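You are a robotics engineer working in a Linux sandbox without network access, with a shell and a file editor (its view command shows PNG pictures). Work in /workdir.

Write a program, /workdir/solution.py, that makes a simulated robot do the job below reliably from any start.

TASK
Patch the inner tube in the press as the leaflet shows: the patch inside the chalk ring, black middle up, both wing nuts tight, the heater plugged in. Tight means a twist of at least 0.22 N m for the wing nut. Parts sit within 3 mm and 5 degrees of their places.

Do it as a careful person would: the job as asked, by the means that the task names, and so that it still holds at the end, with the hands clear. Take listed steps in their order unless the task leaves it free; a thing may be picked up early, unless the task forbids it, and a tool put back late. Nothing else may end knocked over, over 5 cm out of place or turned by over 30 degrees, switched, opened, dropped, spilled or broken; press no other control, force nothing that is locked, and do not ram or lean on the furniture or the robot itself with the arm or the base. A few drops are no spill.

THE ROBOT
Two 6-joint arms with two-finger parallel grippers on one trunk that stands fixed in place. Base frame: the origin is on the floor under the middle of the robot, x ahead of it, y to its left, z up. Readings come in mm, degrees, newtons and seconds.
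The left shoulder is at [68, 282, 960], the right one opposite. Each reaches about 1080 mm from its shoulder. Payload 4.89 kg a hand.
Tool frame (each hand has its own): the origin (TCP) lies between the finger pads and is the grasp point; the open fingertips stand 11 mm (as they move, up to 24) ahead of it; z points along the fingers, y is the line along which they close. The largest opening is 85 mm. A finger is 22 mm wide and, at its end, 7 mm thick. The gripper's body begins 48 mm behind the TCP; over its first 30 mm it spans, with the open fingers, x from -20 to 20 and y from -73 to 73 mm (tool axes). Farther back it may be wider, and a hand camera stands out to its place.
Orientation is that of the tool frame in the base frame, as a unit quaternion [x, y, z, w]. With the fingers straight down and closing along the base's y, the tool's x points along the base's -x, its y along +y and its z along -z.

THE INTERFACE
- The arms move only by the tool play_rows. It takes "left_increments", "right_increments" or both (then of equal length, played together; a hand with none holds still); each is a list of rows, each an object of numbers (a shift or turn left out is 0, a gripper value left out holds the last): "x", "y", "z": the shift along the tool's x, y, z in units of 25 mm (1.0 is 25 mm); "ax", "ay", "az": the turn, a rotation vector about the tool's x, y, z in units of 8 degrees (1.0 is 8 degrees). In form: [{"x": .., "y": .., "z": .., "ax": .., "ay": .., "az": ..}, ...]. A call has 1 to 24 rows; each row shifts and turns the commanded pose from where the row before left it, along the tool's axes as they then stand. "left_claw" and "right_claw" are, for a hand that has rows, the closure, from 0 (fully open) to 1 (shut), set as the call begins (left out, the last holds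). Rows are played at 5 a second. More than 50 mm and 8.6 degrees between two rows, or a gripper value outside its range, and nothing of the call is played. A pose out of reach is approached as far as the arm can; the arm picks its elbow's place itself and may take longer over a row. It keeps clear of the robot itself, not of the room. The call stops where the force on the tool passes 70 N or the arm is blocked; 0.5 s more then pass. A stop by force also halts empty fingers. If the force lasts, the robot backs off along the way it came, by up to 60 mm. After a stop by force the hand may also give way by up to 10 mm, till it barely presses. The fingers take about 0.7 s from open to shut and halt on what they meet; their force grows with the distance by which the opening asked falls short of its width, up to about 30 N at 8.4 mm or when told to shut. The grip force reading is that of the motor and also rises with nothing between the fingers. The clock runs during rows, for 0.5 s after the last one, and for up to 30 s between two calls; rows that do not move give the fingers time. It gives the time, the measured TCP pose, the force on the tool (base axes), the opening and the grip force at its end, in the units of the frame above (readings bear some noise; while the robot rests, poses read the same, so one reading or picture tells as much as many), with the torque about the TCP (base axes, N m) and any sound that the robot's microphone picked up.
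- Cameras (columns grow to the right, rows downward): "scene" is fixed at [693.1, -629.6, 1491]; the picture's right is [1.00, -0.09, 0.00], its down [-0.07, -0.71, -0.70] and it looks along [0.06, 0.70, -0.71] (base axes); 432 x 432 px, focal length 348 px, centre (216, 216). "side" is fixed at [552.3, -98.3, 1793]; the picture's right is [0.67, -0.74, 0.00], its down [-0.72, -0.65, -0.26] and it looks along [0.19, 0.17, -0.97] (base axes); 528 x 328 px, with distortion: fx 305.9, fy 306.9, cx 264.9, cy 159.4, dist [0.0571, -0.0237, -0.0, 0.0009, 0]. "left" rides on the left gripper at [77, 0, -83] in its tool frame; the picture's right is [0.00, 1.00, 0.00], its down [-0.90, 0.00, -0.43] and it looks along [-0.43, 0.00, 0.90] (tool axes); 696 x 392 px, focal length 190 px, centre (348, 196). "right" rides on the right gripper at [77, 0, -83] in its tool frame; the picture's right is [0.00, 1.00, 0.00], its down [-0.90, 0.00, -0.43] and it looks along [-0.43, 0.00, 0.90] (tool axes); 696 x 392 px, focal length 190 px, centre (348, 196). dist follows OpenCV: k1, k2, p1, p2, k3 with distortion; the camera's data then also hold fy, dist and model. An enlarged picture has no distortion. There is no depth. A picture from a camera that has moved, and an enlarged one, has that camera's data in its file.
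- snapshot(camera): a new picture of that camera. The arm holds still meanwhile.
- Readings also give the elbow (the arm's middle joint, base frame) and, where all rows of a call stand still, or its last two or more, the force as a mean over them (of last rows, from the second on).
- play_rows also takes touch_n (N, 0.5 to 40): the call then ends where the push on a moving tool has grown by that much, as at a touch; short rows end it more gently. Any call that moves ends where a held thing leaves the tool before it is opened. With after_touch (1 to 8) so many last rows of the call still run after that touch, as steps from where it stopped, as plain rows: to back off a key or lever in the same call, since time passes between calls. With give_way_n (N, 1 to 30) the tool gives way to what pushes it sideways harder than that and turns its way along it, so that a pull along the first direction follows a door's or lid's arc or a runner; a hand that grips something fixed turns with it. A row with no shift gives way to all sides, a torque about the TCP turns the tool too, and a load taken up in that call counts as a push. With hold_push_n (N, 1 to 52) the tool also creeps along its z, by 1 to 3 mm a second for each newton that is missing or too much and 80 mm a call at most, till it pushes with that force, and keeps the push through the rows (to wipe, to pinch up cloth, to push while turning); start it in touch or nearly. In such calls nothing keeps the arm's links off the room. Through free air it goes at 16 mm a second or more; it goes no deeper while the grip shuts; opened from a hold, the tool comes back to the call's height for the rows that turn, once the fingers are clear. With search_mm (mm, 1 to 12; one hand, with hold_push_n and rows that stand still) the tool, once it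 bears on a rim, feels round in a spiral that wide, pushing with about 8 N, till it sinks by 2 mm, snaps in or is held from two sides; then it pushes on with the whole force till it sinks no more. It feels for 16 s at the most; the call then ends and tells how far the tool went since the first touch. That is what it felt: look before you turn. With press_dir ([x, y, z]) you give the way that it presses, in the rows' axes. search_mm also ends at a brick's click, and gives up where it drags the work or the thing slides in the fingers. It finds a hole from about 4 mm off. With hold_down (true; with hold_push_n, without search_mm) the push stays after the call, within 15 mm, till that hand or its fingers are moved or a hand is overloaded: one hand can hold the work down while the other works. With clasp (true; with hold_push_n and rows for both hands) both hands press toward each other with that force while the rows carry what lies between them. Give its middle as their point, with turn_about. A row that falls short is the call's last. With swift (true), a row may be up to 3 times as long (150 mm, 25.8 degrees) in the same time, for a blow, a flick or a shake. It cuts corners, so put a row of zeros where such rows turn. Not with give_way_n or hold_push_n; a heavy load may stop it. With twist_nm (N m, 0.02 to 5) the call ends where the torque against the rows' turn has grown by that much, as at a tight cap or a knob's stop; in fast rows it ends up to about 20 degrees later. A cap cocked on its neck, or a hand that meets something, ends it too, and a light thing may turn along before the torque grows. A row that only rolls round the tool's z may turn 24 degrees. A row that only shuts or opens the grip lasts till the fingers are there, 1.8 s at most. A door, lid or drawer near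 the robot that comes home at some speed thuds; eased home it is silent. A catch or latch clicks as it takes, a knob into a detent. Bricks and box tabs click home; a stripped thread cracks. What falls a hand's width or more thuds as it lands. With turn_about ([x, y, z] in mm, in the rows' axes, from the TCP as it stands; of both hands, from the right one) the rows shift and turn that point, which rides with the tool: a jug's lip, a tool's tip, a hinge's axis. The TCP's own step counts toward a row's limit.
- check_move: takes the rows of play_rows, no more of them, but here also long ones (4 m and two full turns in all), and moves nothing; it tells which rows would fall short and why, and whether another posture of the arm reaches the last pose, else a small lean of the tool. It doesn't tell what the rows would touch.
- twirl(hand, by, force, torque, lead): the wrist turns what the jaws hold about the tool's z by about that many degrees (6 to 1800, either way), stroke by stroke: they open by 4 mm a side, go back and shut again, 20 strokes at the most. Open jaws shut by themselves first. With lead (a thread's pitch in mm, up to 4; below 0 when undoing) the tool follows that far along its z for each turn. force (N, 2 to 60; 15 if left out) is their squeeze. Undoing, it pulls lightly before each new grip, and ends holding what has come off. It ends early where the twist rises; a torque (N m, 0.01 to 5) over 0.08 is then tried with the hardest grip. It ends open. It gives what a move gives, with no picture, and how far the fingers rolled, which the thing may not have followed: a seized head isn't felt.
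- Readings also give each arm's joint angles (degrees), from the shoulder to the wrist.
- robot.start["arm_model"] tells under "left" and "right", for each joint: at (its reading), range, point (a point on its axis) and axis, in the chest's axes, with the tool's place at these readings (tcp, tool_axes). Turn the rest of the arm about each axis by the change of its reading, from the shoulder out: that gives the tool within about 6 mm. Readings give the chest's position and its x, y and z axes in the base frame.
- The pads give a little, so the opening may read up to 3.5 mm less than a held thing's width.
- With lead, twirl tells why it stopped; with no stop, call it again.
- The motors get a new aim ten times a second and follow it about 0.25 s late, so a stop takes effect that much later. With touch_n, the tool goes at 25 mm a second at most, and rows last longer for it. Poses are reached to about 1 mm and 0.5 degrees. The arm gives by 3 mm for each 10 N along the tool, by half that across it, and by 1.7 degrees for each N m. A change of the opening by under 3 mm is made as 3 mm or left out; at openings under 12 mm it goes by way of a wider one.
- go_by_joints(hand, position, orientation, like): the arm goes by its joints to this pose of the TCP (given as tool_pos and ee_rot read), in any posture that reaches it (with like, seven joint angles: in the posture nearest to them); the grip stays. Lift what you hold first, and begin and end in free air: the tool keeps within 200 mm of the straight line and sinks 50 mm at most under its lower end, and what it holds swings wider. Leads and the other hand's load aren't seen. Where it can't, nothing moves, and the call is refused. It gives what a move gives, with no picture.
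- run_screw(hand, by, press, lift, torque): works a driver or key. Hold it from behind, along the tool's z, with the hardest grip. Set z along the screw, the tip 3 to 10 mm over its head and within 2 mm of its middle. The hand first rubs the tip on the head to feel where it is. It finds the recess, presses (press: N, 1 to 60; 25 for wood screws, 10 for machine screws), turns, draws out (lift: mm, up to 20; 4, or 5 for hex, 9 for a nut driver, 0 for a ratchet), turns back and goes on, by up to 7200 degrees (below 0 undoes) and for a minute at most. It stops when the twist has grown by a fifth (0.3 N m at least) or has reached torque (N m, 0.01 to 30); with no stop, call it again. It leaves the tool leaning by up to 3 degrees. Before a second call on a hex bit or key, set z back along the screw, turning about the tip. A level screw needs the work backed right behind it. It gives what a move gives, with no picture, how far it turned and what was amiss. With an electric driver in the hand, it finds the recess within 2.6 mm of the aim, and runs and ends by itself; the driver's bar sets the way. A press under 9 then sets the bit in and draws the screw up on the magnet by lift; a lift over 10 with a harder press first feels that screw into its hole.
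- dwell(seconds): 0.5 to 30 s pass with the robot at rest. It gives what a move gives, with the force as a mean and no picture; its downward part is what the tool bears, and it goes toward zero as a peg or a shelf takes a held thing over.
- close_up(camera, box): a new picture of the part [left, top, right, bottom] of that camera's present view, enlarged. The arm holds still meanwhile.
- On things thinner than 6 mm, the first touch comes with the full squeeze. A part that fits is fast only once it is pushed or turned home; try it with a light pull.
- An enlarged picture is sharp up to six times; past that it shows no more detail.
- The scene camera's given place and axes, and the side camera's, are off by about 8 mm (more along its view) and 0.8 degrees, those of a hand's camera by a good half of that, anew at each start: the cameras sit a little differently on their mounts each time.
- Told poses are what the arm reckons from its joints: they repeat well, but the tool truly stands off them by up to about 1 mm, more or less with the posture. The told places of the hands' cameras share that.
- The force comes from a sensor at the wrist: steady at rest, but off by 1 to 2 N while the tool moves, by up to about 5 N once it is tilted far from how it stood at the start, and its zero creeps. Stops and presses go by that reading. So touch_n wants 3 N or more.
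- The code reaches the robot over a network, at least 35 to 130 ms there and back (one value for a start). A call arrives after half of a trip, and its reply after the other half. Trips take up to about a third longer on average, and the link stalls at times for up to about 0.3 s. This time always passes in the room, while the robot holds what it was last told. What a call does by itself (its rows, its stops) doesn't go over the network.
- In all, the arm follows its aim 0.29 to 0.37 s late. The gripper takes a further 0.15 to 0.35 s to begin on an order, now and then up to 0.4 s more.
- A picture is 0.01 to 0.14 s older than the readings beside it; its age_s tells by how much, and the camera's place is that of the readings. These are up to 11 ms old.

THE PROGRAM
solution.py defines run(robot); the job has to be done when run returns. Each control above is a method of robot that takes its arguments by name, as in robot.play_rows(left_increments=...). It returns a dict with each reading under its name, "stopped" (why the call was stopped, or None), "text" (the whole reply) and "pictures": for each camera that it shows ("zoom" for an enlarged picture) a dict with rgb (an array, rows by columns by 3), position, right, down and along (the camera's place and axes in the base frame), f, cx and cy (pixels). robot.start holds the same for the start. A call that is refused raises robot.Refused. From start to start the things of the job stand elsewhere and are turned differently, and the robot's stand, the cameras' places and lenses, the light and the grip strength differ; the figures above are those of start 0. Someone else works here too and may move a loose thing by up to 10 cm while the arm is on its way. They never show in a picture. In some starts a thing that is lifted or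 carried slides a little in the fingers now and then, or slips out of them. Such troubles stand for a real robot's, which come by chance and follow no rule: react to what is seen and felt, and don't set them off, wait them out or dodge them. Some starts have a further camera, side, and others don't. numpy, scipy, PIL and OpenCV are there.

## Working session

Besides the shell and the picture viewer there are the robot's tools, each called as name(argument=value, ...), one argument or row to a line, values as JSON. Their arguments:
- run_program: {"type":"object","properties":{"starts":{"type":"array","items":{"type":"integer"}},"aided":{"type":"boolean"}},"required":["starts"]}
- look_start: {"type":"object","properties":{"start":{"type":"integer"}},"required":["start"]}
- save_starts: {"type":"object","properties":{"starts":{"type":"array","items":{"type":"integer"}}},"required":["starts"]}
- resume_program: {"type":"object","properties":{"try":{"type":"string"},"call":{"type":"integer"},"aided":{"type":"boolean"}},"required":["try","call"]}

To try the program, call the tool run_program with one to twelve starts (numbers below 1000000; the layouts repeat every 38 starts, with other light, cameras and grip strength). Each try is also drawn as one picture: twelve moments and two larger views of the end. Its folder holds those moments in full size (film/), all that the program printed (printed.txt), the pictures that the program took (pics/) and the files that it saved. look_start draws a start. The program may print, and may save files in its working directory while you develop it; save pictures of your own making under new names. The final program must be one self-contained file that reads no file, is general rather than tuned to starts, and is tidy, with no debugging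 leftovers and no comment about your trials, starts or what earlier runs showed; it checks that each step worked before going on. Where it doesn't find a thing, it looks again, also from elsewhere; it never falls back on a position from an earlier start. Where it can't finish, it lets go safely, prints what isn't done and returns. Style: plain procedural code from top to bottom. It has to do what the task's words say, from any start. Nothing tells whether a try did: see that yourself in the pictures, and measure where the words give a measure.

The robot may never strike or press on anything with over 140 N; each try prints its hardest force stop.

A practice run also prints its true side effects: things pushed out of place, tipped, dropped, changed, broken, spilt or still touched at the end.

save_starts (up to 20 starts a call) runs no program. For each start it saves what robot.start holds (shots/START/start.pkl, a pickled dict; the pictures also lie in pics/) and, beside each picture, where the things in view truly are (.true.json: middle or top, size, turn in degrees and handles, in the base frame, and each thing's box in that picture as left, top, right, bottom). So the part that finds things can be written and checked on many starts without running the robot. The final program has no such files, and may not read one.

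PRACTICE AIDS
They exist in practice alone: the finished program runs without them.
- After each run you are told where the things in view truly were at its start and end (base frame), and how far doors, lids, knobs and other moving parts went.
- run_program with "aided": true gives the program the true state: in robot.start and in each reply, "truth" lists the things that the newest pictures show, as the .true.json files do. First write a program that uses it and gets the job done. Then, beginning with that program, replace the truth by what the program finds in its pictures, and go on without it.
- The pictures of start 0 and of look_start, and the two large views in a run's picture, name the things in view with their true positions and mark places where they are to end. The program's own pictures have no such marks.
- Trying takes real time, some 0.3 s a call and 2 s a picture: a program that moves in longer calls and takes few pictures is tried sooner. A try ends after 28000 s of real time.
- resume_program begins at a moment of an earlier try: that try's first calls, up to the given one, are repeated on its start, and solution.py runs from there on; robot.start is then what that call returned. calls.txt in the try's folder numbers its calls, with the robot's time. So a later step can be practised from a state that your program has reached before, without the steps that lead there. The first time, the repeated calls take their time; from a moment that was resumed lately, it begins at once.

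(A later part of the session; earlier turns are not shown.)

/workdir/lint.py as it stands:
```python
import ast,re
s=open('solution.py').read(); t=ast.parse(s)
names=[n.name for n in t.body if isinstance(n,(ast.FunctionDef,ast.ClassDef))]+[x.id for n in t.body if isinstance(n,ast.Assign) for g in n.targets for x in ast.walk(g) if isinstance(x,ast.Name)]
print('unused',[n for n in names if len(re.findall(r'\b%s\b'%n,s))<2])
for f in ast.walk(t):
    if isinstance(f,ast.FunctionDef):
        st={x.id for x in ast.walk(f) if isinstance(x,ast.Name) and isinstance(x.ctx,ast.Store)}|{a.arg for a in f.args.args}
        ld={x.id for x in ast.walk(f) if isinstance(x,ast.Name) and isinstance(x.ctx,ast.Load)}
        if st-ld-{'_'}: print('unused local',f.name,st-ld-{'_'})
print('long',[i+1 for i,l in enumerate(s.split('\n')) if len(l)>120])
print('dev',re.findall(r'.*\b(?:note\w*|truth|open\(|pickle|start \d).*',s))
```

```bash
cd /workdir && cat p5_job.py
```

```text
# ---------------------------------------------------------------- the stack

NUDGES = [np.zeros(3)] + list(ring_points(1.3, 4)) + list(ring_points(2.4, 6, 30, 390))
# heights over its seat between which a part is pushed down the studs, and below which it counts as seated
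PUSHING = {"block": (1.0, 38.0), "bar": (1.0, 20.5), "nut": (-2.5, 5.0)}
SEATED = {"patch": 2.5, "plate": 10.0, "block": 2.5, "bar": 2.5, "nut": 1.0}


def circle(hand):
    """Circle under the present push, so that a nut that is caught on the stud's chamfer drops onto the thread."""
    steps = np.diff([np.zeros(3), *ring_points(1.3, 12), np.zeros(3)], axis=0)
    play(hand, [row(tool(hand)[1].T @ step) for step in steps] + [row()] * 2)


def sink(hand, kind, place, axes):
    """Lower the tool to place; on the studs, push gently and yield sideways to what rubs. Returns the height left."""
    low, high = PUSHING.get(kind, (0.0, 0.0))
    play(hand, [row()] * 2)
    free = reading(hand, "wrist_force")
    if holds(hand, kind):
        move(hand, place - UP * 4, axes, step=2.5, touch_n=4.0)
    for _ in range(12):
        gap = tool(hand)[0][2] - place[2]
        if not (low < gap < high and holds(hand, kind)):
            break
        shift(hand, vec(*np.clip((reading(hand, "wrist_force") - free)[:2] / 8, -0.7, 0.7), -1.2), rest=2)
        note("yield", gap, reading(hand, "wrist_force") - free)
        if reading(hand, "wrist_force")[2] - free[2] > 7:
            if kind == "nut":
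                circle(hand)
                note("circled", tool(hand)[0][2] - place[2], reading(hand, "wrist_force") - free)
            if reading(hand, "wrist_force")[2] - free[2] > 4:
                break
        if gap > 5:
            shift(hand, UP * -(gap + 1), step=2.0, touch_n=4.0)
    return tool(hand)[0][2] - place[2]


def lower(hand, kind, held, seat, clear):
    """Lower the held part from clear above its seat, feeling round if it catches; else put it back on the table."""
    for nudge in NUDGES:
        if kind != "plate":
            held = held_pose(hand, kind, held)
        place, axes = tool_for(held, seat + nudge, press_frame(hand))
        level = axes
        if spare_reach(hand, place + UP * clear, axes) < 1:
            axes = leaning_out(hand, place + UP * clear, yaw_and_lean(axes)[0])
            place, axes = tool_for(held, seat + nudge, axes @ held[1])
        if not holds(hand, kind) or axes[:, 2] @ level[:, 2] < np.cos(np.radians(5)) or axes[2, 2] > -0.85:
            break
        settle(hand, place + UP * clear, axes)
        note_truth(kind, seat + nudge + UP * clear)
        gap = sink(hand, kind, place, axes)
        corner = place[2] + axes[2, 2] * finger_reach(width(hand)) - 11 * abs(axes[2, 0])
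        note("lowered", kind, tool(hand)[0] - place, seat[2] - corner, reading(hand, "wrist_force"))
        if holds(hand, kind) and gap < SEATED[kind] + max(seat[2] - corner, 0):
            return True
        if width(hand) < GRIPS[kind][0] - 4.5:  # the part has slid out: what the fingers hold now must stay
            return False
        shift(hand, UP * (clear - gap + 2), rest=1)
    if not empty(hand, kind):
        put_back(hand, held)
    return False


def lying_on_press(hand, kind, seat):
    """Let go, and see where the part lies at its seat's level on the press: (place, yaw), or None."""
    size, straight = np.abs(OUTLINES[kind][:, :2]).max(), state["press"][hand][1]
    at, axes = grasp_pose(kind, seat, straight, pitch_needed(hand, kind))
    grip(hand, GRIPS[kind][0] + 14)
    shift(hand, UP * 35, rest=2)
    if np.linalg.norm((tool(hand)[0] - at)[:2]) > 20:
        travel(hand, *drawn_in(hand, at + UP * 60, axes), opening=85.0, rest=2)
    view = look(hand, seat + ring_points(size + 45, 8))
    starts = [(seat, straight)] + [found[1:] for found in candidates(kind, view, seat, size + 45, 1.0, 1)]
    fits = [fit(kind, view, place, turn(UP * yaw), ON_TABLE) for place, yaw in starts]
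    quality, place, frame = fits[0] if fits[0][0] > fits[1][0] - 0.1 else fits[1]
    note("placed", kind, [f[0] for f in fits], place - seat)
    note_stack()
    return (place, wrap(bearing(frame[:, 0]), 180)) if quality > 0.45 else None


def black_middle_up(hand, place):
    view = look(hand, place + ring_points(40.0, 8))
    return sample(paint("patch", view["rgb"]), project(view, (place + UP * 3 + ring_points(7.0))[None])).mean() < 0.3


def turn_over(hand, held):
    """Tip the held patch in the fingers against the near stud, then swing it over onto the table."""
    at, axes = grasp_pose("patch", on_press(hand, 18.0 - STUD_SPAN, 0.0, STUD_TOP + 6), state["press"][hand][1], 0.0)
    here, now = tool(hand)
    follow(hand, [drawn_in(hand, here + UP * 55, now), (at, axes)], step=15.0)
    settle(hand, at, axes)
    shift(hand, UP * -23, step=3.0, touch_n=10.0)
    note_where("patch")
    return swing_over(hand, held)


def stack(kind):
    """Put the patch, the plate, the block or the bar on its seat in the press, and set it right if it lies off."""
    on_studs = kind in PUSHING
    clear = PUSHING[kind][1] + 6.5 if on_studs else 16.0
    opening, near, lying, upside_down = GRIPS[kind][0] + 14, [], None, False
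    for attempt in range(10):
        if lying is None:
            hand, held = fetch(kind, "right", UP * (SEATS[kind] + clear), near)
        else:
            held = take(hand, kind, *lying, 0, pitch_needed(hand, kind), opening, on_table=False)
            shift(hand, UP * clear, rest=1)
            if held is not None and upside_down:
                near, lying = [turn_over(hand, held)], None
                continue
        seat = on_press(hand, z=SEATS[kind])
        if held is not None:
            lower(hand, kind, held, seat, clear)
        near, lying = [below(hand)], lying_on_press(hand, kind, seat)
        if lying is not None:
            upside_down = kind == "patch" and not black_middle_up(hand, lying[0])
            tolerance = 2.5 if on_studs else min(1.5 + 0.25 * attempt, 2.2)
            if np.linalg.norm(lying[0] - seat) < tolerance and not upside_down:
                return
    raise Trouble(f"the {kind} does not sit in its place")


# ---------------------------------------------------------------- the wing nuts

THREAD_PITCH = 1.25
NUT_START = STUD_TOP - 3.6
LOOSE_TURN = 2100.0  # degrees that bring a nut from the start of its thread to just above the bar
BEARING = 0.09
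TIGHT = 0.3
AROUND_WINGS = 50.0


def roll(hand, degrees, opening, sink=0.0, rest=0, **options):
    """Set the fingers, then roll the wrist clockwise as seen from above."""
    count = int(max(1, np.ceil(abs(degrees) / 23)))
    rows = [row()] + [row((0, 0, sink / count), (0, 0, degrees / count))] * count + [row()] * rest
    return play(hand, rows, opening, **options)["stopped"]


def nut_pose(nut, yaw):
    hand = nut["hand"]
    hub = on_press(hand, nut["end"] * STUD_SPAN, 0.0, nut["height"] + 6.5)
    ahead = finger_reach(GRIPS["nut"][0]) + GRIPS["nut"][2] - 6.5
    axes = leaning_out(hand, hub + UP * ahead, yaw)
    return hub - axes[:, 2] * ahead, axes


def stroke_start(nut):
    """The tool's pose with the pads beside the wings and half a turn of the wrist in hand."""
    plane = arm_plane(nut["hand"], *nut_pose(nut, 0.0))[0]
    return nut_pose(nut, plane + np.clip(90 + wrap(nut["wings"] - plane - 90, 180), 10, 170))


def wind_back(nut):
    hand = nut["hand"]
    place, axes = stroke_start(nut)
    if np.linalg.norm(tool(hand)[0] - place) > 10:
        park(other(hand))
        travel(hand, *drawn_in(hand, place + UP * 25, axes), opening=AROUND_WINGS)
        move(hand, place, axes, step=4.0, touch_n=5.0)
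    else:
        roll(hand, wrist_roll(hand, *tool(hand)) - wrist_roll(hand, place, axes), AROUND_WINGS)
    if np.linalg.norm(tool(hand)[0] - place) > 0.7:
        settle(hand, place, axes)


def count_turn(nut, degrees):
    nut["wings"] = yaw_and_lean(tool(nut["hand"])[1])[0]
    nut["turned"] += degrees
    nut["height"] = max(NUT_START - THREAD_PITCH * nut["turned"] / 360, BAR_TOP + 0.5)


def check_hold(nut):
    if not holds(nut["hand"], "nut"):
        raise Trouble("a wing nut came off its stud")


def stroke(nut, degrees=180.0):
    """Turn the nut by its hub, half a turn at the most; True if the twist rose on the way."""
    hand = nut["hand"]
    wind_back(nut)
    before = wrist_roll(hand, *tool(hand))
    stopped = roll(hand, degrees, 0.0, THREAD_PITCH * degrees / 360, twist_nm=0.15)
    note("stroke", nut["end"], nut["turned"], width(hand), reading(hand, "wrist_force"), reading(hand, "wrist_torque"), bool(stopped))
    count_turn(nut, before - wrist_roll(hand, *tool(hand)))
    return bool(stopped)


def leave(nut):
    hand = nut["hand"]
    grip(hand, AROUND_WINGS)
    move(hand, *drawn_in(hand, tool(hand)[0] + UP * 30, tool(hand)[1]))


def takes_thread(nut):
    """Turn a nut that sits on the end of its stud till its thread holds against a light pull."""
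    hand = nut["hand"]
    for _ in range(8):
        nut.update(height=NUT_START, turned=0.0)
        stroke(nut)
        if not holds(hand, "nut"):
            break
        before = tool(hand)[0][2]
        shift(hand, UP * 3, step=1.0, rest=2)
        rise = tool(hand)[0][2] - before
        note("pull", rise, reading(hand, "wrist_force"))
        shift(hand, UP * -3, step=1.0, rest=1)
        if rise < 1.7:
            return True
    leave(nut)
    return False


def start_nut(end):
    """Put a wing nut on the near (-1) or far (1) stud and start it on its thread."""
    stud, near = vec(end * STUD_SPAN, 0.0, NUT_START), []
    wanted = max(HANDS, key=lambda h: min(spare_reach(h, on_press(h, *stud) + UP * 27, FINGERS_DOWN), -3))
    for _ in range(5):
        hand, held = fetch("nut", wanted, stud + UP * 8, near)
        seat = on_press(hand, *stud)
        seated = held is not None and lower(hand, "nut", held, seat, 8.0)
        near = [below(hand)]
        lying = (seat, state["press"][hand][1]) if seated else lying_on_press(hand, "nut", seat)
        if lying is not None and np.linalg.norm(lying[0] - seat) < 3:
            nut = dict(hand=hand, end=end, wings=lying[1])
            if takes_thread(nut):
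                state["nuts"].append(nut)
                return nut
    raise Trouble("a wing nut does not go onto its stud")


def run_down(nut):
    """Turn the nut down till it is just above the bar, or bears on it."""
    stops = 0
    while nut["turned"] < LOOSE_TURN - 10 and stops < 3:
        stops = stops + 1 if stroke(nut, min(LOOSE_TURN - nut["turned"], 180.0)) else 0
        check_hold(nut)


def tighten(nut, degrees):
    """Turn the nut in small steps by so many degrees, and on while it bears; True if the wrist measures it tight."""
    hand = nut["hand"]
    wind_back(nut)
    play(hand, [row()] * 3)
    slack, twist, turned = reading(hand, "wrist_torque")[2], 0.0, 0.0
    grip(hand, 0.0)
    while twist < TIGHT and turned < 160 and (turned < degrees or twist > BEARING):
        step = 5.0 if twist < BEARING else 3.0 if twist < 0.2 else 1.5
        play(hand, [row(rotvec=(0, 0, step))] + [row()] * 2)
        if reading(hand, "wrist_torque")[2] - slack > TIGHT:
            note_trace("!%d" % round((reading(hand, "wrist_torque")[2] - slack) * 100))
            play(hand, [row()] * 4)
        twist, turned = reading(hand, "wrist_torque")[2] - slack, turned + step
        note_trace(round(twist * 100))
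    note("tighten", nut["end"], nut["turned"], turned, slack, width(hand), reading(hand, "wrist_force"), state.pop("trace"))
    count_turn(nut, turned)
    check_hold(nut)
    nut["wings"] += WING_PLAY / 2 * (twist > 0.2)
    return twist >= TIGHT


def fasten():
    """Bring both nuts down, then tighten them by turns, so that the stack stays level."""
    for end in (1, -1):
        nut = start_nut(end)
        run_down(nut)
        leave(nut)
        note_stack()
    mate, tight = state["nuts"][0], 0
    for _ in range(40):
        tight = tight + 1 if tighten(nut, max(mate["turned"] + 20 - nut["turned"], 15)) else 0
        leave(nut)
        if tight == 3:
            note_stack()
            return
        nut, mate = mate, nut
    raise Trouble("the wing nuts do not get tight")


# ---------------------------------------------------------------- the plug

PIN_TIP = vec(26.0, 0.0, 9.0)
PIN_DEPTH = 12.0
PIN_DOWN = np.array([[0.0, 0.0, -1.0], [0.0, -1.0, 0.0], [-1.0, 0.0, 0.0]]).T


def pin_tip(hand, held):
    place, axes = tool(hand)
    return place + axes @ (held[0] + held[1] @ PIN_TIP)


def watch_from_side(hand, point):
    """Put the hand's camera level with a point over the press, looking across the studs' line."""
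    axes = attitude(0.0, (0.0, -35.0 * SIDE[hand]))
    eye = point + vec(-10.0, 190.0 * SIDE[hand], 20.0)
    travel(hand, *drawn_in(hand, eye - axes @ state["camera"][hand]["place"], axes), opening=0.0, rest=2)


def plug_from_side(hand, place, frame):
    """The plug's pose as the other hand's camera shows it beside the finger; it may have tipped a long way."""
    (at, axes), offset = tool(hand), on_press(hand) - on_press(other(hand))
    middle = place + frame[:, 2] * 9 - offset
    view = look(other(hand), middle + box_corners((-25, 25), (0,), (-35, 25)))
    if holds(hand, "plug"):
        view = hiding(view, [at - offset + box_corners((-13, 13), (-9, 9), (-40, 26.5)) @ axes.T])
    quarter = turn((90.0 * SIDE[hand] * np.sign(frame[1, 1]), 0.0, 0.0))
    found = []
    for pitch in (0, -15, 15, -30, 30):
        side = frame @ turn((0, pitch, 0)) @ quarter
        found.append(fit("plug", view, middle - side[:, 2] * 9, side, vec(6, 6, 0.3, 0.3, 0.3, 12)))
    quality, origin, side = max(found, key=lambda f: f[0])
    fitted = side @ quarter.T
    note("side", [f[0] for f in found], origin + side[:, 2] * 9 - middle, Rot.from_matrix(frame.T @ fitted).as_rotvec(degrees=True))
    return quality, origin + side[:, 2] * 9 + offset - fitted[:, 2] * 9, fitted


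def aim_pin(hand, held, point):
    """Hold the pin upright 4 mm over a point; returns the plug's pose in the tool frame."""
    for _ in range(3):
        at, axes = tool(hand)
        quality, place, frame = plug_from_side(hand, at + axes @ held[0], axes @ held[1])
        if quality > 0.42:
            slid = axes.T @ (place - at) - held[0]
            held = held[0] + slid * [1, 0, 1], axes.T @ frame
        at, axes = tool_for(held, point + UP * 4 - PIN_DOWN @ PIN_TIP, PIN_DOWN)
        swing = Rot.from_matrix(axes.T @ tool(hand)[1]).magnitude()
        settle(hand, at + UP * 6 * (swing > 0.06), axes)
        if swing < 0.06:
            break
    note_truth("plug", point + UP * 4)
    return held


def push_home(hand, held, rim, free):
    """Push the pin down, yielding sideways, till it snaps home or goes no further; True if it is in the hole."""
    for _ in range(50):
        force, depth = reading(hand, "wrist_force") - free, rim - pin_tip(hand, held)[2]
        state["snapped"] = "snap" in state["readings"]["text"]
        note("push", depth, force)
        if state["snapped"] or force[2] > (9 if depth < 2.0 else 50) or depth > PIN_DEPTH + 4:
            break
        shift(hand, vec(*np.clip(force[:2] / 8, -0.7, 0.7), -1.2), rest=2)
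    shift(hand, UP * max(force[2], 0.0) / 2.5, step=3.0, rest=2)
    note("relaxed", rim - pin_tip(hand, held)[2], reading(hand, "wrist_force") - free)
    return depth > 2.0


def insert(hand, held):
    """Find the socket's top and then its hole by touch, and push the plug in; True if it went in."""
    socket, rim = on_press(hand, z=SOCKET_TOP), None
    for aside in [(0, 7.5), (0, 0), (-2.5, 0), (2.5, 0), (0, -2), (0, 2), (-5, 0), (5, 0)]:
        held = aim_pin(hand, held, socket + vec(*aside, 0))
        if not holds(hand, "plug"):
            return False
        play(hand, [row()] * 3)
        free = reading(hand, "wrist_force")
        shift(hand, UP * -9, step=1.0, rest=2, touch_n=3.0)
        note("touched", aside, pin_tip(hand, held) - socket)
        if rim is None:
            rim = float(np.clip(pin_tip(hand, held)[2], socket[2] - 2, socket[2] + 2))
        elif push_home(hand, held, rim, free):
            return True
        shift(hand, UP * 6, rest=1)
    return False


def seat_plug(hand, held):
    """Let go of the plug in its socket and see that it is home; if it stands proud, grip it anew and push again."""
    home = on_press(hand, z=SOCKET_TOP - PIN_DEPTH) - PIN_DOWN @ PIN_TIP
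    for _ in range(4):
        grip(hand, 45.0)
        shift(hand, tool(hand)[1][:, 2] * -70, rest=2)
        quality, place, _ = plug_from_side(hand, home + UP * 3 * (not state["snapped"]), PIN_DOWN)
        note_stack()
        if quality < 0.35:
            return state["snapped"]
        if place[2] < home[2] + (3.0 if state["snapped"] else 1.5):
            return True
        move(hand, *tool_for(held, vec(*home[:2], place[2]), PIN_DOWN), step=8.0, rest=3)
        free = reading(hand, "wrist_force")
        grip(hand, 0.0)
        push_home(hand, held, on_press(hand, z=SOCKET_TOP)[2], free)
    return False


def plug_in():
    for _ in range(5):
        hand, held = fetch("plug", "right", UP * (SOCKET_TOP + 12) - PIN_DOWN @ PIN_TIP, [], PIN_DOWN)
        if held is not None:
            watch_from_side(other(hand), on_press(hand, z=SOCKET_TOP + 25))
            if insert(hand, held) and seat_plug(hand, held):
                return
        if holds(hand, "plug"):
            put_back(hand, held)
        survey()
    raise Trouble("the plug does not go home")


# ---------------------------------------------------------------- the job

def let_go():
    """Set down whatever a hand still holds, and take both hands away."""
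    for hand in HANDS:
        if reading(hand, "gripper_force") > 2 and width(hand) > 3:
            shift(hand, UP * (table_height(hand) - tool(hand)[0][2]), step=8.0, touch_n=4.0)
            grip(hand, width(hand) + 16)
        park(hand)


def run(robot):
    begin(robot)
    steps = ("patch", "plate", "block", "bar", "wing nuts", "plug")
    try:
        find_press()
        for step in steps:
            note("STEP", step)
            if step in SEATS:
                stack(step)
            elif step == "plug":
                plug_in()
            else:
                fasten()
            state["done"].append(step)
    except Exception as trouble:
        note_crash()
        print(f"Stopped because {trouble}. Not done:", ", ".join(steps[len(state["done"]):]))
    let_go()
```

```bash
cd /workdir && sed -n 268,325p p4_fetch.py; grep -n "" runs/125_start167/log.txt | sed -n '/#17[0-9]\|#18[0-9]/p' | cut -c1-260 | head -40
```

```text
        shift(hand, (at - tool(hand)[0]) * UP, step=2.0, rest=1, touch_n=12.0)
    elif move(hand, at, axes, step=4.0, touch_n=4.0) and tool(hand)[0][2] > at[2] + 0.7:
        shift(hand, UP * 2, rest=1)
        move(hand, at, axes, step=2.0, touch_n=5.0)
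    note("reached", tool(hand)[0] - at, aside, reading(hand, "wrist_force"))
    return tool(hand)[0][2] < at[2] + 3


def take(hand, kind, place, yaw, extra, pitch, opening, along=0, on_table=True):
    """Look again from close by, grip the part and slide it clear of the tube: its pose in the tool frame, or None."""
    outline = OUTLINES[kind]
    at, axes = grasp_pose(kind, place, yaw + extra, pitch)
    hover = 80.0 if kind == "fallen bar" else max(table_height(hand) + 50.0 - place[2], 25.0)
    travel(hand, *drawn_in(hand, at + UP * hover, axes), opening=opening, rest=2)
    view = look(hand, place + ring_points(np.abs(outline[:, :2]).max() + 18, 8))
    quality, fitted, frame = fit(kind, table_in(hand, view) if on_table else view, place, turn(UP * yaw), ON_TABLE)
    note("hover", kind, quality, fitted, fitted - place, wrap(bearing(frame[:, 0]) - yaw))
    if quality < 0.22 or np.linalg.norm(fitted - place) > 6:
        return None
    if kind not in ("patch", "plate"):
        yaw = bearing(frame[:, 0])
    off_middle = heading(yaw) * along
    at, axes = grasp_pose(kind, fitted + off_middle, yaw + extra, pitch)
    off, outward = off_tube(hand, fitted)
    away = np.sign(off) * outward
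    aside = away * tube_overlap(hand, fitted, finger_corners(at, axes, opening)) * on_table
    settle(hand, *drawn_in(hand, at + aside + UP * hover, axes))
    gripped = reach_down(hand, kind, at, axes, aside) and grip(hand, GRIPS[kind][1]) and holds(hand, kind)
    note("gripped", kind, width(hand), reading(hand, "gripper_force"), tool(hand)[0] - at, reading(hand, "wrist_force"))
    if not gripped:
        state["missed"].append((fitted + off_middle, yaw + extra))
        grip(hand, opening)
        shift(hand, UP * hover + aside)
        return None
    at, axes = tool(hand)
    askew = np.clip(wrap(extra, 180), -WING_PLAY, WING_PLAY) if kind == "nut" else 180 * (kind not in SEATS)
    if on_table:
        points = np.r_[fitted + outline[:, :2] @ frame[:, :2].T, finger_corners(at - off_middle, axes, opening)]
        way = unit(away + off_middle / 60.0)
        slide = way * next((d for d in range(0, 100, 3) if tube_overlap(hand, fitted, points + way * d) < 3), 100)
        if slide.any() and shift(hand, slide + UP * 0.5, step=5.0, touch_n=25.0):
            note("stalled", slide, tool(hand)[0] - at, width(hand), reading(hand, "wrist_force"))
            grip(hand, opening + 7)
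            shift(hand, UP * hover)
            return None
        state["taken from"] = fitted + slide, turn(UP * (yaw + extra - askew))
    return axes.T @ (fitted - at) * [1, 0, 1], axes.T @ turn(UP * (yaw + extra - askew))


def drag(hand, kind, place, yaw, pitch, opening, legs):
    """Grip a part where it lies, slide it over the table leg by leg, and let go; returns where it is left."""
    at, axes = grasp_pose(kind, place, yaw, pitch)
    travel(hand, *drawn_in(hand, at + UP * 60, axes), opening=opening, rest=2)
    if reach_down(hand, kind, at, axes, np.zeros(3)) and grip(hand, GRIPS[kind][1]) > GRIPS[kind][1] + 3:
        for leg in legs:
            shift(hand, leg, step=3.0, touch_n=25.0)
            place = place + leg
            note("dragged", tool(hand)[0] - at, width(hand), reading(hand, "wrist_force"))
26:278 #171 hover patch 1.00 [656.9 -243.7 740.4] [-0.21 -0.11 -0.00] 6.42
27:282 #173 reached [-0.29 -0.06 1.13] [-0.00 0.00 0.00] [-0.20 0.50 0.20]
28:283 #174 gripped patch 39.60 [6.2] [-0.39 -0.06 1.23] [-0.20 0.20 0.30]
29:286 #176 held patch 1.00 39.60 [0.10 0.08 -0.01] [0.06 1.07 -0.01]
30:290 #181   truth patch [0.45 -0.58 0.13] yaw -34.00 tilt 1
31:294 #183 stopped stopped in row 8 (right hand): the force on the tool passed its limit at 70 N (the reading [788.2 -114.4 805.2] [-3.3 0.10 5.0]
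32:294 #183 lowered patch [-0.43 0.08 2.31] 0.17 [-3.3 0.10 5.0]
33:295 #185 held patch 0.30 37.20 [0.00 0.00 0.00] [0.00 0.00 0.00]
34:298 #188 placed patch (1.00 1.00) [-0.89 -2.42 -0.00]
35:298 #189   stack  patch(0,-2,1) t0
```

```bash
cd /workdir && grep -n "#183" runs/125_start167/log.txt | cut -c1-700; sed -n 178,190p runs/125_start167/calls.txt | cut -c1-300; tail -20 runs/125_start167/log.txt | cut -c1-200; cat p1_core.py
```

```text
31:294 #183 stopped stopped in row 8 (right hand): the force on the tool passed its limit at 70 N (the reading [788.2 -114.4 805.2] [-3.3 0.10 5.0]
32:294 #183 lowered patch [-0.43 0.08 2.31] 0.17 [-3.3 0.10 5.0]
178 281.9 s play_rows
179 283.1 s play_rows
180 286.2 s play_rows
181 286.3 s close_up
182 287.6 s play_rows
183 288.4 s play_rows
184 289.3 s play_rows
185 290.2 s play_rows
186 290.3 s snapshot
187 291.4 s play_rows
188 293.6 s play_rows
189 294.8 s play_rows
190 294.9 s close_up
278 #171 hover patch 1.00 [656.9 -243.7 740.4] [-0.21 -0.11 -0.00] 6.42
282 #173 reached [-0.29 -0.06 1.13] [-0.00 0.00 0.00] [-0.20 0.50 0.20]
283 #174 gripped patch 39.60 [6.2] [-0.39 -0.06 1.23] [-0.20 0.20 0.30]
286 #176 held patch 1.00 39.60 [0.10 0.08 -0.01] [0.06 1.07 -0.01]
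290 #181   truth patch [0.45 -0.58 0.13] yaw -34.00 tilt 1
294 #183 stopped stopped in row 8 (right hand): the force on the tool passed its limit at 70 N (the reading [788.2 -114.4 805.2] [-3.3 0.10 5.0]
294 #183 lowered patch [-0.43 0.08 2.31] 0.17 [-3.3 0.10 5.0]
295 #185 held patch 0.30 37.20 [0.00 0.00 0.00] [0.00 0.00 0.00]
298 #188 placed patch (1.00 1.00) [-0.89 -2.42 -0.00]
298 #189   stack  patch(0,-2,1) t0
301 #192 hover patch 1.00 [788.5 -116.8 780.4] [-0.13 0.09 -0.00] 6.94
307 #197 reached [0.47 -0.04 0.03] [-0.00 0.00 0.00] [0.50 0.00 0.70]
308 #198 gripped patch 40.00 [6.8] [0.27 -0.94 0.73] [-0.70 0.80 2.90]
310 #200 held patch 0.98 40.00 [-0.04 0.07 -0.01] [0.08 1.00 -0.02]
314 #205   truth patch [1.45 -0.58 -0.87] yaw -41.00 tilt 1
317 #207 stopped touch [788.6 -114.1 802.7] [0.00 0.10 0.90]
317 #207 lowered patch [-0.72 0.32 0.30] 0.45 [0.00 0.10 0.90]
320 #210 placed patch (1.00 1.00) [-0.33 0.61 -0.00]
320 #211   stack  patch(0,1,1) t0
320 #212 ALLDONE
"""Patch the inner tube: patch, mould plate, heater block, clamp bar, two wing nuts, heater plug.

Lengths are in millimetres, angles in degrees, forces in newtons and twists in newton metres.
"""
from itertools import product

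import cv2
import numpy as np
from scipy.optimize import least_squares
from scipy.spatial.transform import Rotation as Rot

HANDS = ("right", "left")
SIDE = {"left": 1.0, "right": -1.0}
UP = np.array([0.0, 0.0, 1.0])
FINGERS_DOWN = np.diag([-1.0, 1.0, -1.0])
WORKPLACE = np.array([770.0, -40.0, -180.0])  # middle of the first survey, from the chest

state = {}


class Trouble(Exception):
    """A step could not be done."""


def vec(*values):
    return np.array(values, float)


def unit(v):
    return v / max(np.linalg.norm(v), 1e-9)


def wrap(angle, period=360.0):
    return (angle + period / 2) % period - period / 2


def heading(angle):
    return vec(np.cos(np.radians(angle)), np.sin(np.radians(angle)), 0.0)


def bearing(v):
    return float(np.degrees(np.arctan2(v[1], v[0])))


def turn(rotvec):
    return Rot.from_rotvec(np.radians(rotvec)).as_matrix()


# ---------------------------------------------------------------- arms

def attitude(yaw, lean=(0.0, 0.0)):
    """Tool axes with the fingers down, turned by yaw, then swung toward lean (degrees in x and y)."""
    return turn([lean[1], -lean[0], 0.0]) @ turn(UP * yaw) @ FINGERS_DOWN


def yaw_and_lean(axes):
    z = axes[:, 2]
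    flat = np.hypot(z[0], z[1])
    lean = z[:2] / max(flat, 1e-9) * np.degrees(np.arctan2(flat, -z[2]))
    return bearing(-(turn([-lean[1], lean[0], 0.0]) @ axes)[:, 0]), lean


def shoulder(hand):
    return state["shoulder"][hand]


def arm_plane(hand, place, axes):
    """Bearing of the arm's plane, and the millimetres of reach to spare at a tool pose."""
    wrist = place - 242.0 * axes[:, 2] - shoulder(hand)
    angle = bearing(wrist) + SIDE[hand] * np.degrees(np.arcsin(min(134.0 / np.hypot(*wrist[:2]), 1.0)))
    joint = wrist - 100.0 * unit(np.cross(axes[:, 2], heading(angle + 90)))
    return angle, 817.0 - np.hypot(joint @ heading(angle), joint[2])


def spare_reach(hand, place, axes):
    return arm_plane(hand, place, axes)[1]


def wrist_roll(hand, place, axes):
    return wrap(yaw_and_lean(axes)[0] - arm_plane(hand, place, axes)[0])


def leaning_out(hand, place, yaw):
    """Tool axes at this yaw with the least outward lean that reaches the place."""
    outward = unit((place - shoulder(hand))[:2])
    for lean in np.arange(0.0, 30.0, 0.5):
        if spare_reach(hand, place, attitude(yaw, lean * outward)) > 1.5:
            break
    return attitude(yaw, lean * outward)


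def drawn_in(hand, place, axes):
    """The pose, drawn toward the shoulder as far as the arm's reach demands."""
    inward = unit((shoulder(hand) - place) * [1, 1, 0])
    for distance in range(0, 400, 2):
        if spare_reach(hand, place + distance * inward, axes) > 1.5:
            break
    return place + distance * inward, axes


def call(name, **arguments):
    reply = getattr(state["robot"], name)(**arguments)
    state["readings"].update(reply)
    return reply


def reading(hand, name):
    return np.array(state["readings"][f"{hand}_{name}"], float)


def tool(hand):
    return reading(hand, "tool_pos"), Rot.from_quat(reading(hand, "ee_rot")).as_matrix()


def width(hand):
    return float(reading(hand, "gripper_width"))


def play(hand, rows, opening=None, **options):
    if opening is not None:
        options[hand + "_claw"] = float(np.clip(1.0 - opening / 85.0, 0.0, 1.0))
    return call("play_rows", **{hand + "_increments": rows}, **options)


def row(shift=(0, 0, 0), rotvec=(0, 0, 0)):
    values = np.r_[np.divide(shift, 25.0), np.divide(rotvec, 8.0)]
    return dict(zip(("x", "y", "z", "ax", "ay", "az"), map(float, values)))


def rows_through(hand, poses, step=45.0, swing=8.0):
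    """Rows from the present pose through the given ones, turning the way the wrist's range allows."""
    def describe(place, axes):
        roll = wrist_roll(hand, place, axes)
        return np.r_[place, arm_plane(hand, place, axes)[0] + roll, yaw_and_lean(axes)[1]]

    place, axes = tool(hand)
    start, rows = describe(place, axes), []
    for pose in poses:
        change = describe(*pose) - start
        count = int(max(1, np.ceil(np.linalg.norm(change[:3]) / step),
                        np.ceil((abs(change[3]) + np.linalg.norm(change[4:])) / swing)))
        for k in range(1, count + 1):
            at = start + change * k / count
            next_axes = attitude(at[3], at[4:])
            rows.append(row(axes.T @ (at[:3] - place), Rot.from_matrix(axes.T @ next_axes).as_rotvec(degrees=True)))
            place, axes = at[:3], next_axes
        start = start + change
    return rows


def follow(hand, poses, opening=None, step=45.0, rest=0, **options):
    """Move through the poses; returns why the arm stopped early, or None."""
    rows = rows_through(hand, poses, step) + [row()] * rest
    for first in range(0, len(rows), 24):
        stopped = play(hand, rows[first:first + 24], opening, **options)["stopped"]
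        if stopped:
            note("stopped", "touch" if "changed by as much" in stopped else stopped[:90], tool(hand)[0], reading(hand, "wrist_force"))
            return stopped
    return None


def move(hand, place, axes=None, **options):
    return follow(hand, [(place, tool(hand)[1] if axes is None else axes)], **options)


def settle(hand, place, axes, **options):
    """Go to a pose in free air and take out what error is left."""
    for _ in range(4):
        stopped = move(hand, place, axes, **options)
        here, now = tool(hand)
        if stopped or np.linalg.norm(here - place) < 0.45 and Rot.from_matrix(now.T @ axes).magnitude() < 0.005:
            break
    return stopped


def shift(hand, by, step=15.0, rest=0, **options):
    """Shift the commanded pose; unlike move, this is true under load as well."""
    count = int(np.clip(np.ceil(np.linalg.norm(by) / step), 1, 24 - rest))
    return play(hand, [row(tool(hand)[1].T @ by / count)] * count + [row()] * rest, **options)["stopped"]


def grip(hand, opening):
    play(hand, [row()], opening)
    return width(hand)


def travel(hand, place, axes, **options):
    """Go to a pose by way of a height that clears the press."""
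    here, now = tool(hand)
    height = state["ring"][2] + 125.0
    stops = [drawn_in(hand, vec(p[0], p[1], height), a) for p, a in ((here, now), (place, axes)) if p[2] < height - 1]
    return follow(hand, stops + [(place, axes)], **options)


def park(hand):
    place = shoulder(hand) + vec(420.0, 30.0 * SIDE[hand], 120.0)
    if np.linalg.norm(tool(hand)[0] - place) > 20:
        travel(hand, place, attitude(0.0))


# ---------------------------------------------------------------- cameras

def camera_of(hand, picture):
    """A hand picture with the camera's pose corrected for how it sits on its mount."""
    axes = np.stack([picture["right"], picture["down"], picture["along"]], 1)
    view = dict(rgb=(picture["rgb"] / state["grey"][hand]).astype(np.float32),
                hidden=np.zeros(picture["rgb"].shape[:2], np.float32),
                f=picture["f"], centre=vec(picture["cx"], picture["cy"]),
                told=(np.array(picture["position"], float), Rot.from_matrix(axes).as_matrix()))
    return remounted(view, state["mount"][hand])


def remounted(view, mount):
    place, axes = view["told"]
    return dict(view, place=place + axes @ mount[:3], axes=axes @ turn(mount[3:6]))


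def project(view, points):
    local = (points - view["place"]) @ view["axes"]
    return view["centre"] + view["f"] * local[..., :2] / np.maximum(local[..., 2:], 1.0)


def sample(image, pixels, outside=cv2.BORDER_CONSTANT):
    pixels = np.clip(pixels - 0.5, -9999, 9999).astype(np.float32)
    return cv2.remap(image, pixels[..., 0], pixels[..., 1], cv2.INTER_LINEAR, borderMode=outside)


def top_view(view, middle, half, grain):
    """The picture as a map of the level plane through middle; rows run along x, columns along y."""
    half = np.broadcast_to(half, 2)
    xs, ys = (middle[k] + np.arange(-half[k], half[k] + grain / 2, grain) for k in (0, 1))
    points = np.stack(np.broadcast_arrays(xs[:, None], ys[None, :], middle[2]), -1)
    return sample(view["rgb"], project(view, points)), points


def hiding(view, shapes):
    """The picture with what these convex shapes cover marked as hidden."""
    hidden = view["hidden"].copy()
    for corners in shapes:
        cv2.fillConvexPoly(hidden, cv2.convexHull(np.clip(project(view, corners), -9999, 9999).astype(np.int32)), 1)
    return dict(view, hidden=hidden)


def box_corners(xs, ys, zs):
    return np.array([(x, y, z) for x in xs for y in ys for z in zs], float)


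def ring_points(radius, count=48, start=0.0, stop=360.0):
    angles = np.radians(np.linspace(start, stop, count, endpoint=False))
    return radius * np.stack([np.cos(angles), np.sin(angles), 0 * angles], -1)


def look(hand, points, most=6.0):
    """An enlarged picture that takes in the given points."""
    place, axes = tool(hand)
    mount = state["camera"][hand]
    whole = remounted(dict(mount, told=(place + axes @ mount["place"], axes @ mount["axes"])), state["mount"][hand])
    pixels = project(whole, np.reshape(points, (-1, 3)))
    frame = 2 * mount["centre"]
    low, high = np.clip(pixels.min(0), 0, frame), np.clip(pixels.max(0), 0, frame)
    half = frame / 2 * np.clip(((high - low + 4) / frame).max(), 1 / most, 0.9)
    middle = np.clip((low + high) / 2, half, frame - half)
    box = [int(round(v)) for v in np.r_[middle - half, middle + half]]
    return camera_of(hand, call("close_up", camera=hand, box=box)["pictures"]["zoom"])


def begin(robot):
    state.update(robot=robot, readings=dict(robot.start), shoulder={}, camera={}, press={}, done=[], nuts=[],
                 mount={hand: np.zeros(6) for hand in HANDS}, grey={hand: np.ones(3) for hand in HANDS},
                 missed=[], ring=np.add(robot.start["chest position"], WORKPLACE))
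    for hand in HANDS:
        state["shoulder"][hand] = np.add(robot.start["chest position"], robot.start["arm_model"][hand]["point"][0])
        place, axes = tool(hand)
        view = camera_of(hand, robot.start["pictures"][hand])
        state["camera"][hand] = dict(f=view["f"], centre=view["centre"],
                                     place=axes.T @ (view["place"] - place), axes=axes.T @ view["axes"])
```

```bash
cd /workdir && cat e11.py mkexp.sh build.sh; ls runs | grep -E "^078_start197|^111|^082"; bash mkexp.sh state_197.pkl e11.py; tail -5 solution.py
```

```text
_find=find
def find(kind,*a):
    r=_find(kind,*a); note_where(kind); return r
def experiment():
    survey(); stack('plate'); note_stack(); let_go()
#!/bin/bash
# mkexp.sh runs/dir/state.pkl expfile   (expfile defines experiment())
cd /workdir
{ cat $2; echo "STATE=b'$(base64 -w0 $1)'"; cat <<'X'
def run(robot):
    restore(robot,STATE)
    try: experiment()
    except Exception:
        note(traceback.format_exc()); print('CRASH',traceback.format_exc()[-300:])
    save_state('end')
X
} > _exp.py; ./build.sh dev _exp.py
#!/bin/bash
# build.sh dev [extra.py] | final
cd /workdir
if [ "$1" = final ]; then cat p1_core.py p2_press.py p3_parts.py p4_fetch.py p5_job.py | grep -v '^ *note[_a-z]*(' > solution.py
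else cat p1_core.py p2_press.py p3_parts.py p4_fetch.py p5_job.py dev.py $2 > solution.py; fi
python3 -m py_compile solution.py && python3 -m pyflakes solution.py 2>/dev/null | head; wc -l solution.py
078_start197
082_start197
111_start224
1757 solution.py
    restore(robot,STATE)
    try: experiment()
    except Exception:
        note(traceback.format_exc()); print('CRASH',traceback.format_exc()[-300:])
    save_state('end')
```

resume_program(
  try="078_start197",
  call=63,
  aided=true,
)

```text
start 197: the program ran to its end; ended at 272 s after 97 calls; force stops 0; side effects: none; picture: runs/129_start197/film.png
truly, at the start (base frame, mm): rubber patch middle [704.0, 69.0, 761.0], turned -75.0 degrees; round mould plate middle [747.0, 160.0, 744.0], turned -103.0 degrees; heater block middle [720.0, 287.0, 762.0], turned 92.0 degrees; clamp bar middle [641.0, -329.0, 745.0], turned 165.0 degrees; wing nut middle [738.0, -227.0, 750.0], turned 5.0 degrees; wing nut middle [636.0, 21.0, 750.0], turned 66.0 degrees; heater plug middle [918.0, -199.0, 749.0], turned 94.0 degrees; patch rest middle [704.0, 69.0, 750.0], turned -75.0 degrees; blue lead middle [679.0, 461.0, 743.0]; blue plug middle [776.0, 438.0, 746.0], turned -90.0 degrees; blue plug middle [776.0, 484.0, 746.0], turned -90.0 degrees; orange lead middle [679.0, 559.0, 743.0]; orange plug middle [776.0, 536.0, 746.0], turned -90.0 degrees
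truly, at the end (base frame, mm): rubber patch middle [791.0, -65.0, 781.0], turned -97.0 degrees; round mould plate middle [791.0, -65.0, 787.0], turned -89.0 degrees; heater block middle [720.0, 287.0, 762.0], turned 92.0 degrees; clamp bar middle [641.0, -329.0, 745.0], turned 165.0 degrees; wing nut middle [738.0, -227.0, 750.0], turned 5.0 degrees; wing nut middle [636.0, 21.0, 750.0], turned 66.0 degrees; heater plug middle [918.0, -199.0, 749.0], turned 94.0 degrees; blue lead middle [679.0, 461.0, 743.0]; orange lead middle [679.0, 559.0, 743.0]; blue plug middle [776.0, 438.0, 746.0], turned -90.0 degrees; blue plug middle [776.0, 484.0, 746.0], turned -90.0 degrees
```

```bash
cd /workdir && cut -c1-220 runs/129_start197/log.txt | head -40
```

```text
118 #37 likely plate [765.7 66.3 739.5]
118 #37 likely plate [743.2 -2.71 739.5]
118 #37 likely plate [705.7 69.3 739.5]
118 #37 likely plate [741.7 -127.2 740.4]
118 #37 likely plate [626.2 -367.2 740.4]
118 #37 likely plate [962.2 -245.7 739.5]
130 #42 inspect right ((0.43 plate [766.0 66.5 740.4] -2.28) (0.30 plate [837.5 -3.2 740.4] -0.56))
130 #44   where plate (((-31 133 -17) 51))
130 #44 grasp plate ((12.81 315 0 68.00 0) (12.92 135 0 68.00 0) (13.02 315 0 61.00 0))
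139 #47 hover plate 0.42 [765.8 67.1 740.4] [-0.17 0.52 -0.00] -0.15
143 #49 stopped touch [721.4 67.7 775.7] [-0.10 -0.50 0.10]
149 #51 reached [-27.8 4.8 3.8] [-44.4 0.50 0.00] [-6.5 0.40 6.3]
149 #51 gripped plate 69.70 [0.00] [-27.8 4.8 3.8] [-6.5 0.40 6.3]
152 #53 likely plate [743.2 -2.71 739.5]
152 #53 likely plate [705.7 69.3 739.5]
152 #53 likely plate [741.7 -127.2 740.4]
152 #53 likely plate [626.2 -367.2 740.4]
152 #53 likely plate [962.2 -245.7 739.5]
160 #57 inspect right ((0.52 plate [753.2 57.7 740.4] -4.06) (0.30 plate [837.6 -3.2 740.4] 0.62))
160 #59   where plate (((-41 123 -20) 40))
160 #59 grasp plate ((20.34 315 0 61.00 0) (20.44 135 0 61.00 0) (21.18 315 -15 61.00 0))
169 #62 hover plate 0.53 [753.0 56.5 740.4] [-0.25 -1.25 0.00] 0.13
176 #67 stopped touch [720.9 56.9 779.9] [0.50 -0.30 0.40]
182 #69 reached [-12.5 4.2 14.2] [-31.6 0.00 0.00] [-3.4 1.20 0.70]
182 #69 gripped plate 61.90 [0.10] [-12.5 4.2 14.2] [-3.4 1.20 0.70]
184 #71 likely plate [743.2 -2.71 739.5]
184 #71 likely plate [705.7 69.3 739.5]
184 #71 likely plate [741.7 -127.2 740.4]
184 #71 likely plate [626.2 -367.2 740.4]
184 #71 likely plate [962.2 -245.7 739.5]
188 #73 inspect right ((0.89 plate [745.0 58.3 740.4] -10.41) (0.20 plate [744.2 -10.0 740.4] -0.64))
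188 #75   where plate (((-45 123 -36) 0))
188 #75 grasp plate ((16.34 315 -15 61.00 0) (16.42 135 15 61.00 0) (16.64 315 0 61.00 0))
192 #77 hover plate 0.97 [744.9 58.6 740.4] [-0.11 0.26 -0.00] 12.55
204 #84 reached [-8.1 4.2 4.8] [-25.8 0.00 0.00] [-7.4 -1.40 12.5]
204 #84 gripped plate 62.50 [0.10] [-8.1 4.2 4.8] [-7.4 -1.40 12.5]
207 #86 likely plate [743.2 -2.71 739.5]
207 #86 likely plate [705.7 69.3 739.5]
207 #86 likely plate [741.7 -127.2 740.4]
207 #86 likely plate [626.2 -367.2 740.4]
```

resume_program(
  try="078_start197",
  call=116,
  aided=true,
)

```text
start 197: the program ran to its end; ended at 328 s after 79 calls; force stops 0; side effects: none; picture: runs/130_start197/film.png
truly, at the start (base frame, mm): rubber patch middle [704.0, 69.0, 761.0], turned -75.0 degrees; round mould plate middle [747.0, 160.0, 744.0], turned -103.0 degrees; heater block middle [720.0, 287.0, 762.0], turned 92.0 degrees; clamp bar middle [641.0, -329.0, 745.0], turned 165.0 degrees; wing nut middle [738.0, -227.0, 750.0], turned 5.0 degrees; wing nut middle [636.0, 21.0, 750.0], turned 66.0 degrees; heater plug middle [918.0, -199.0, 749.0], turned 94.0 degrees; patch rest middle [704.0, 69.0, 750.0], turned -75.0 degrees; blue lead middle [679.0, 461.0, 743.0]; blue plug middle [776.0, 438.0, 746.0], turned -90.0 degrees; blue plug middle [776.0, 484.0, 746.0], turned -90.0 degrees; orange lead middle [679.0, 559.0, 743.0]; orange plug middle [776.0, 536.0, 746.0], turned -90.0 degrees
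truly, at the end (base frame, mm): rubber patch middle [791.0, -65.0, 781.0], turned -97.0 degrees; round mould plate middle [790.0, -65.0, 787.0], turned -78.0 degrees; heater block middle [720.0, 287.0, 762.0], turned 92.0 degrees; clamp bar middle [641.0, -329.0, 745.0], turned 165.0 degrees; wing nut middle [738.0, -227.0, 750.0], turned 5.0 degrees; wing nut middle [636.0, 21.0, 750.0], turned 66.0 degrees; heater plug middle [918.0, -199.0, 749.0], turned 94.0 degrees; blue lead middle [679.0, 461.0, 743.0]; orange lead middle [679.0, 559.0, 743.0]; blue plug middle [776.0, 438.0, 746.0], turned -90.0 degrees; blue plug middle [776.0, 484.0, 746.0], turned -90.0 degrees
```

```bash
cd /workdir; ./build.sh final; python3 lint.py; cp solution.py final_v11.py; mkdir -p old/v11; cp p?_*.py old/v11/
```

```text
1638 solution.py
unused []
long []
dev []
```

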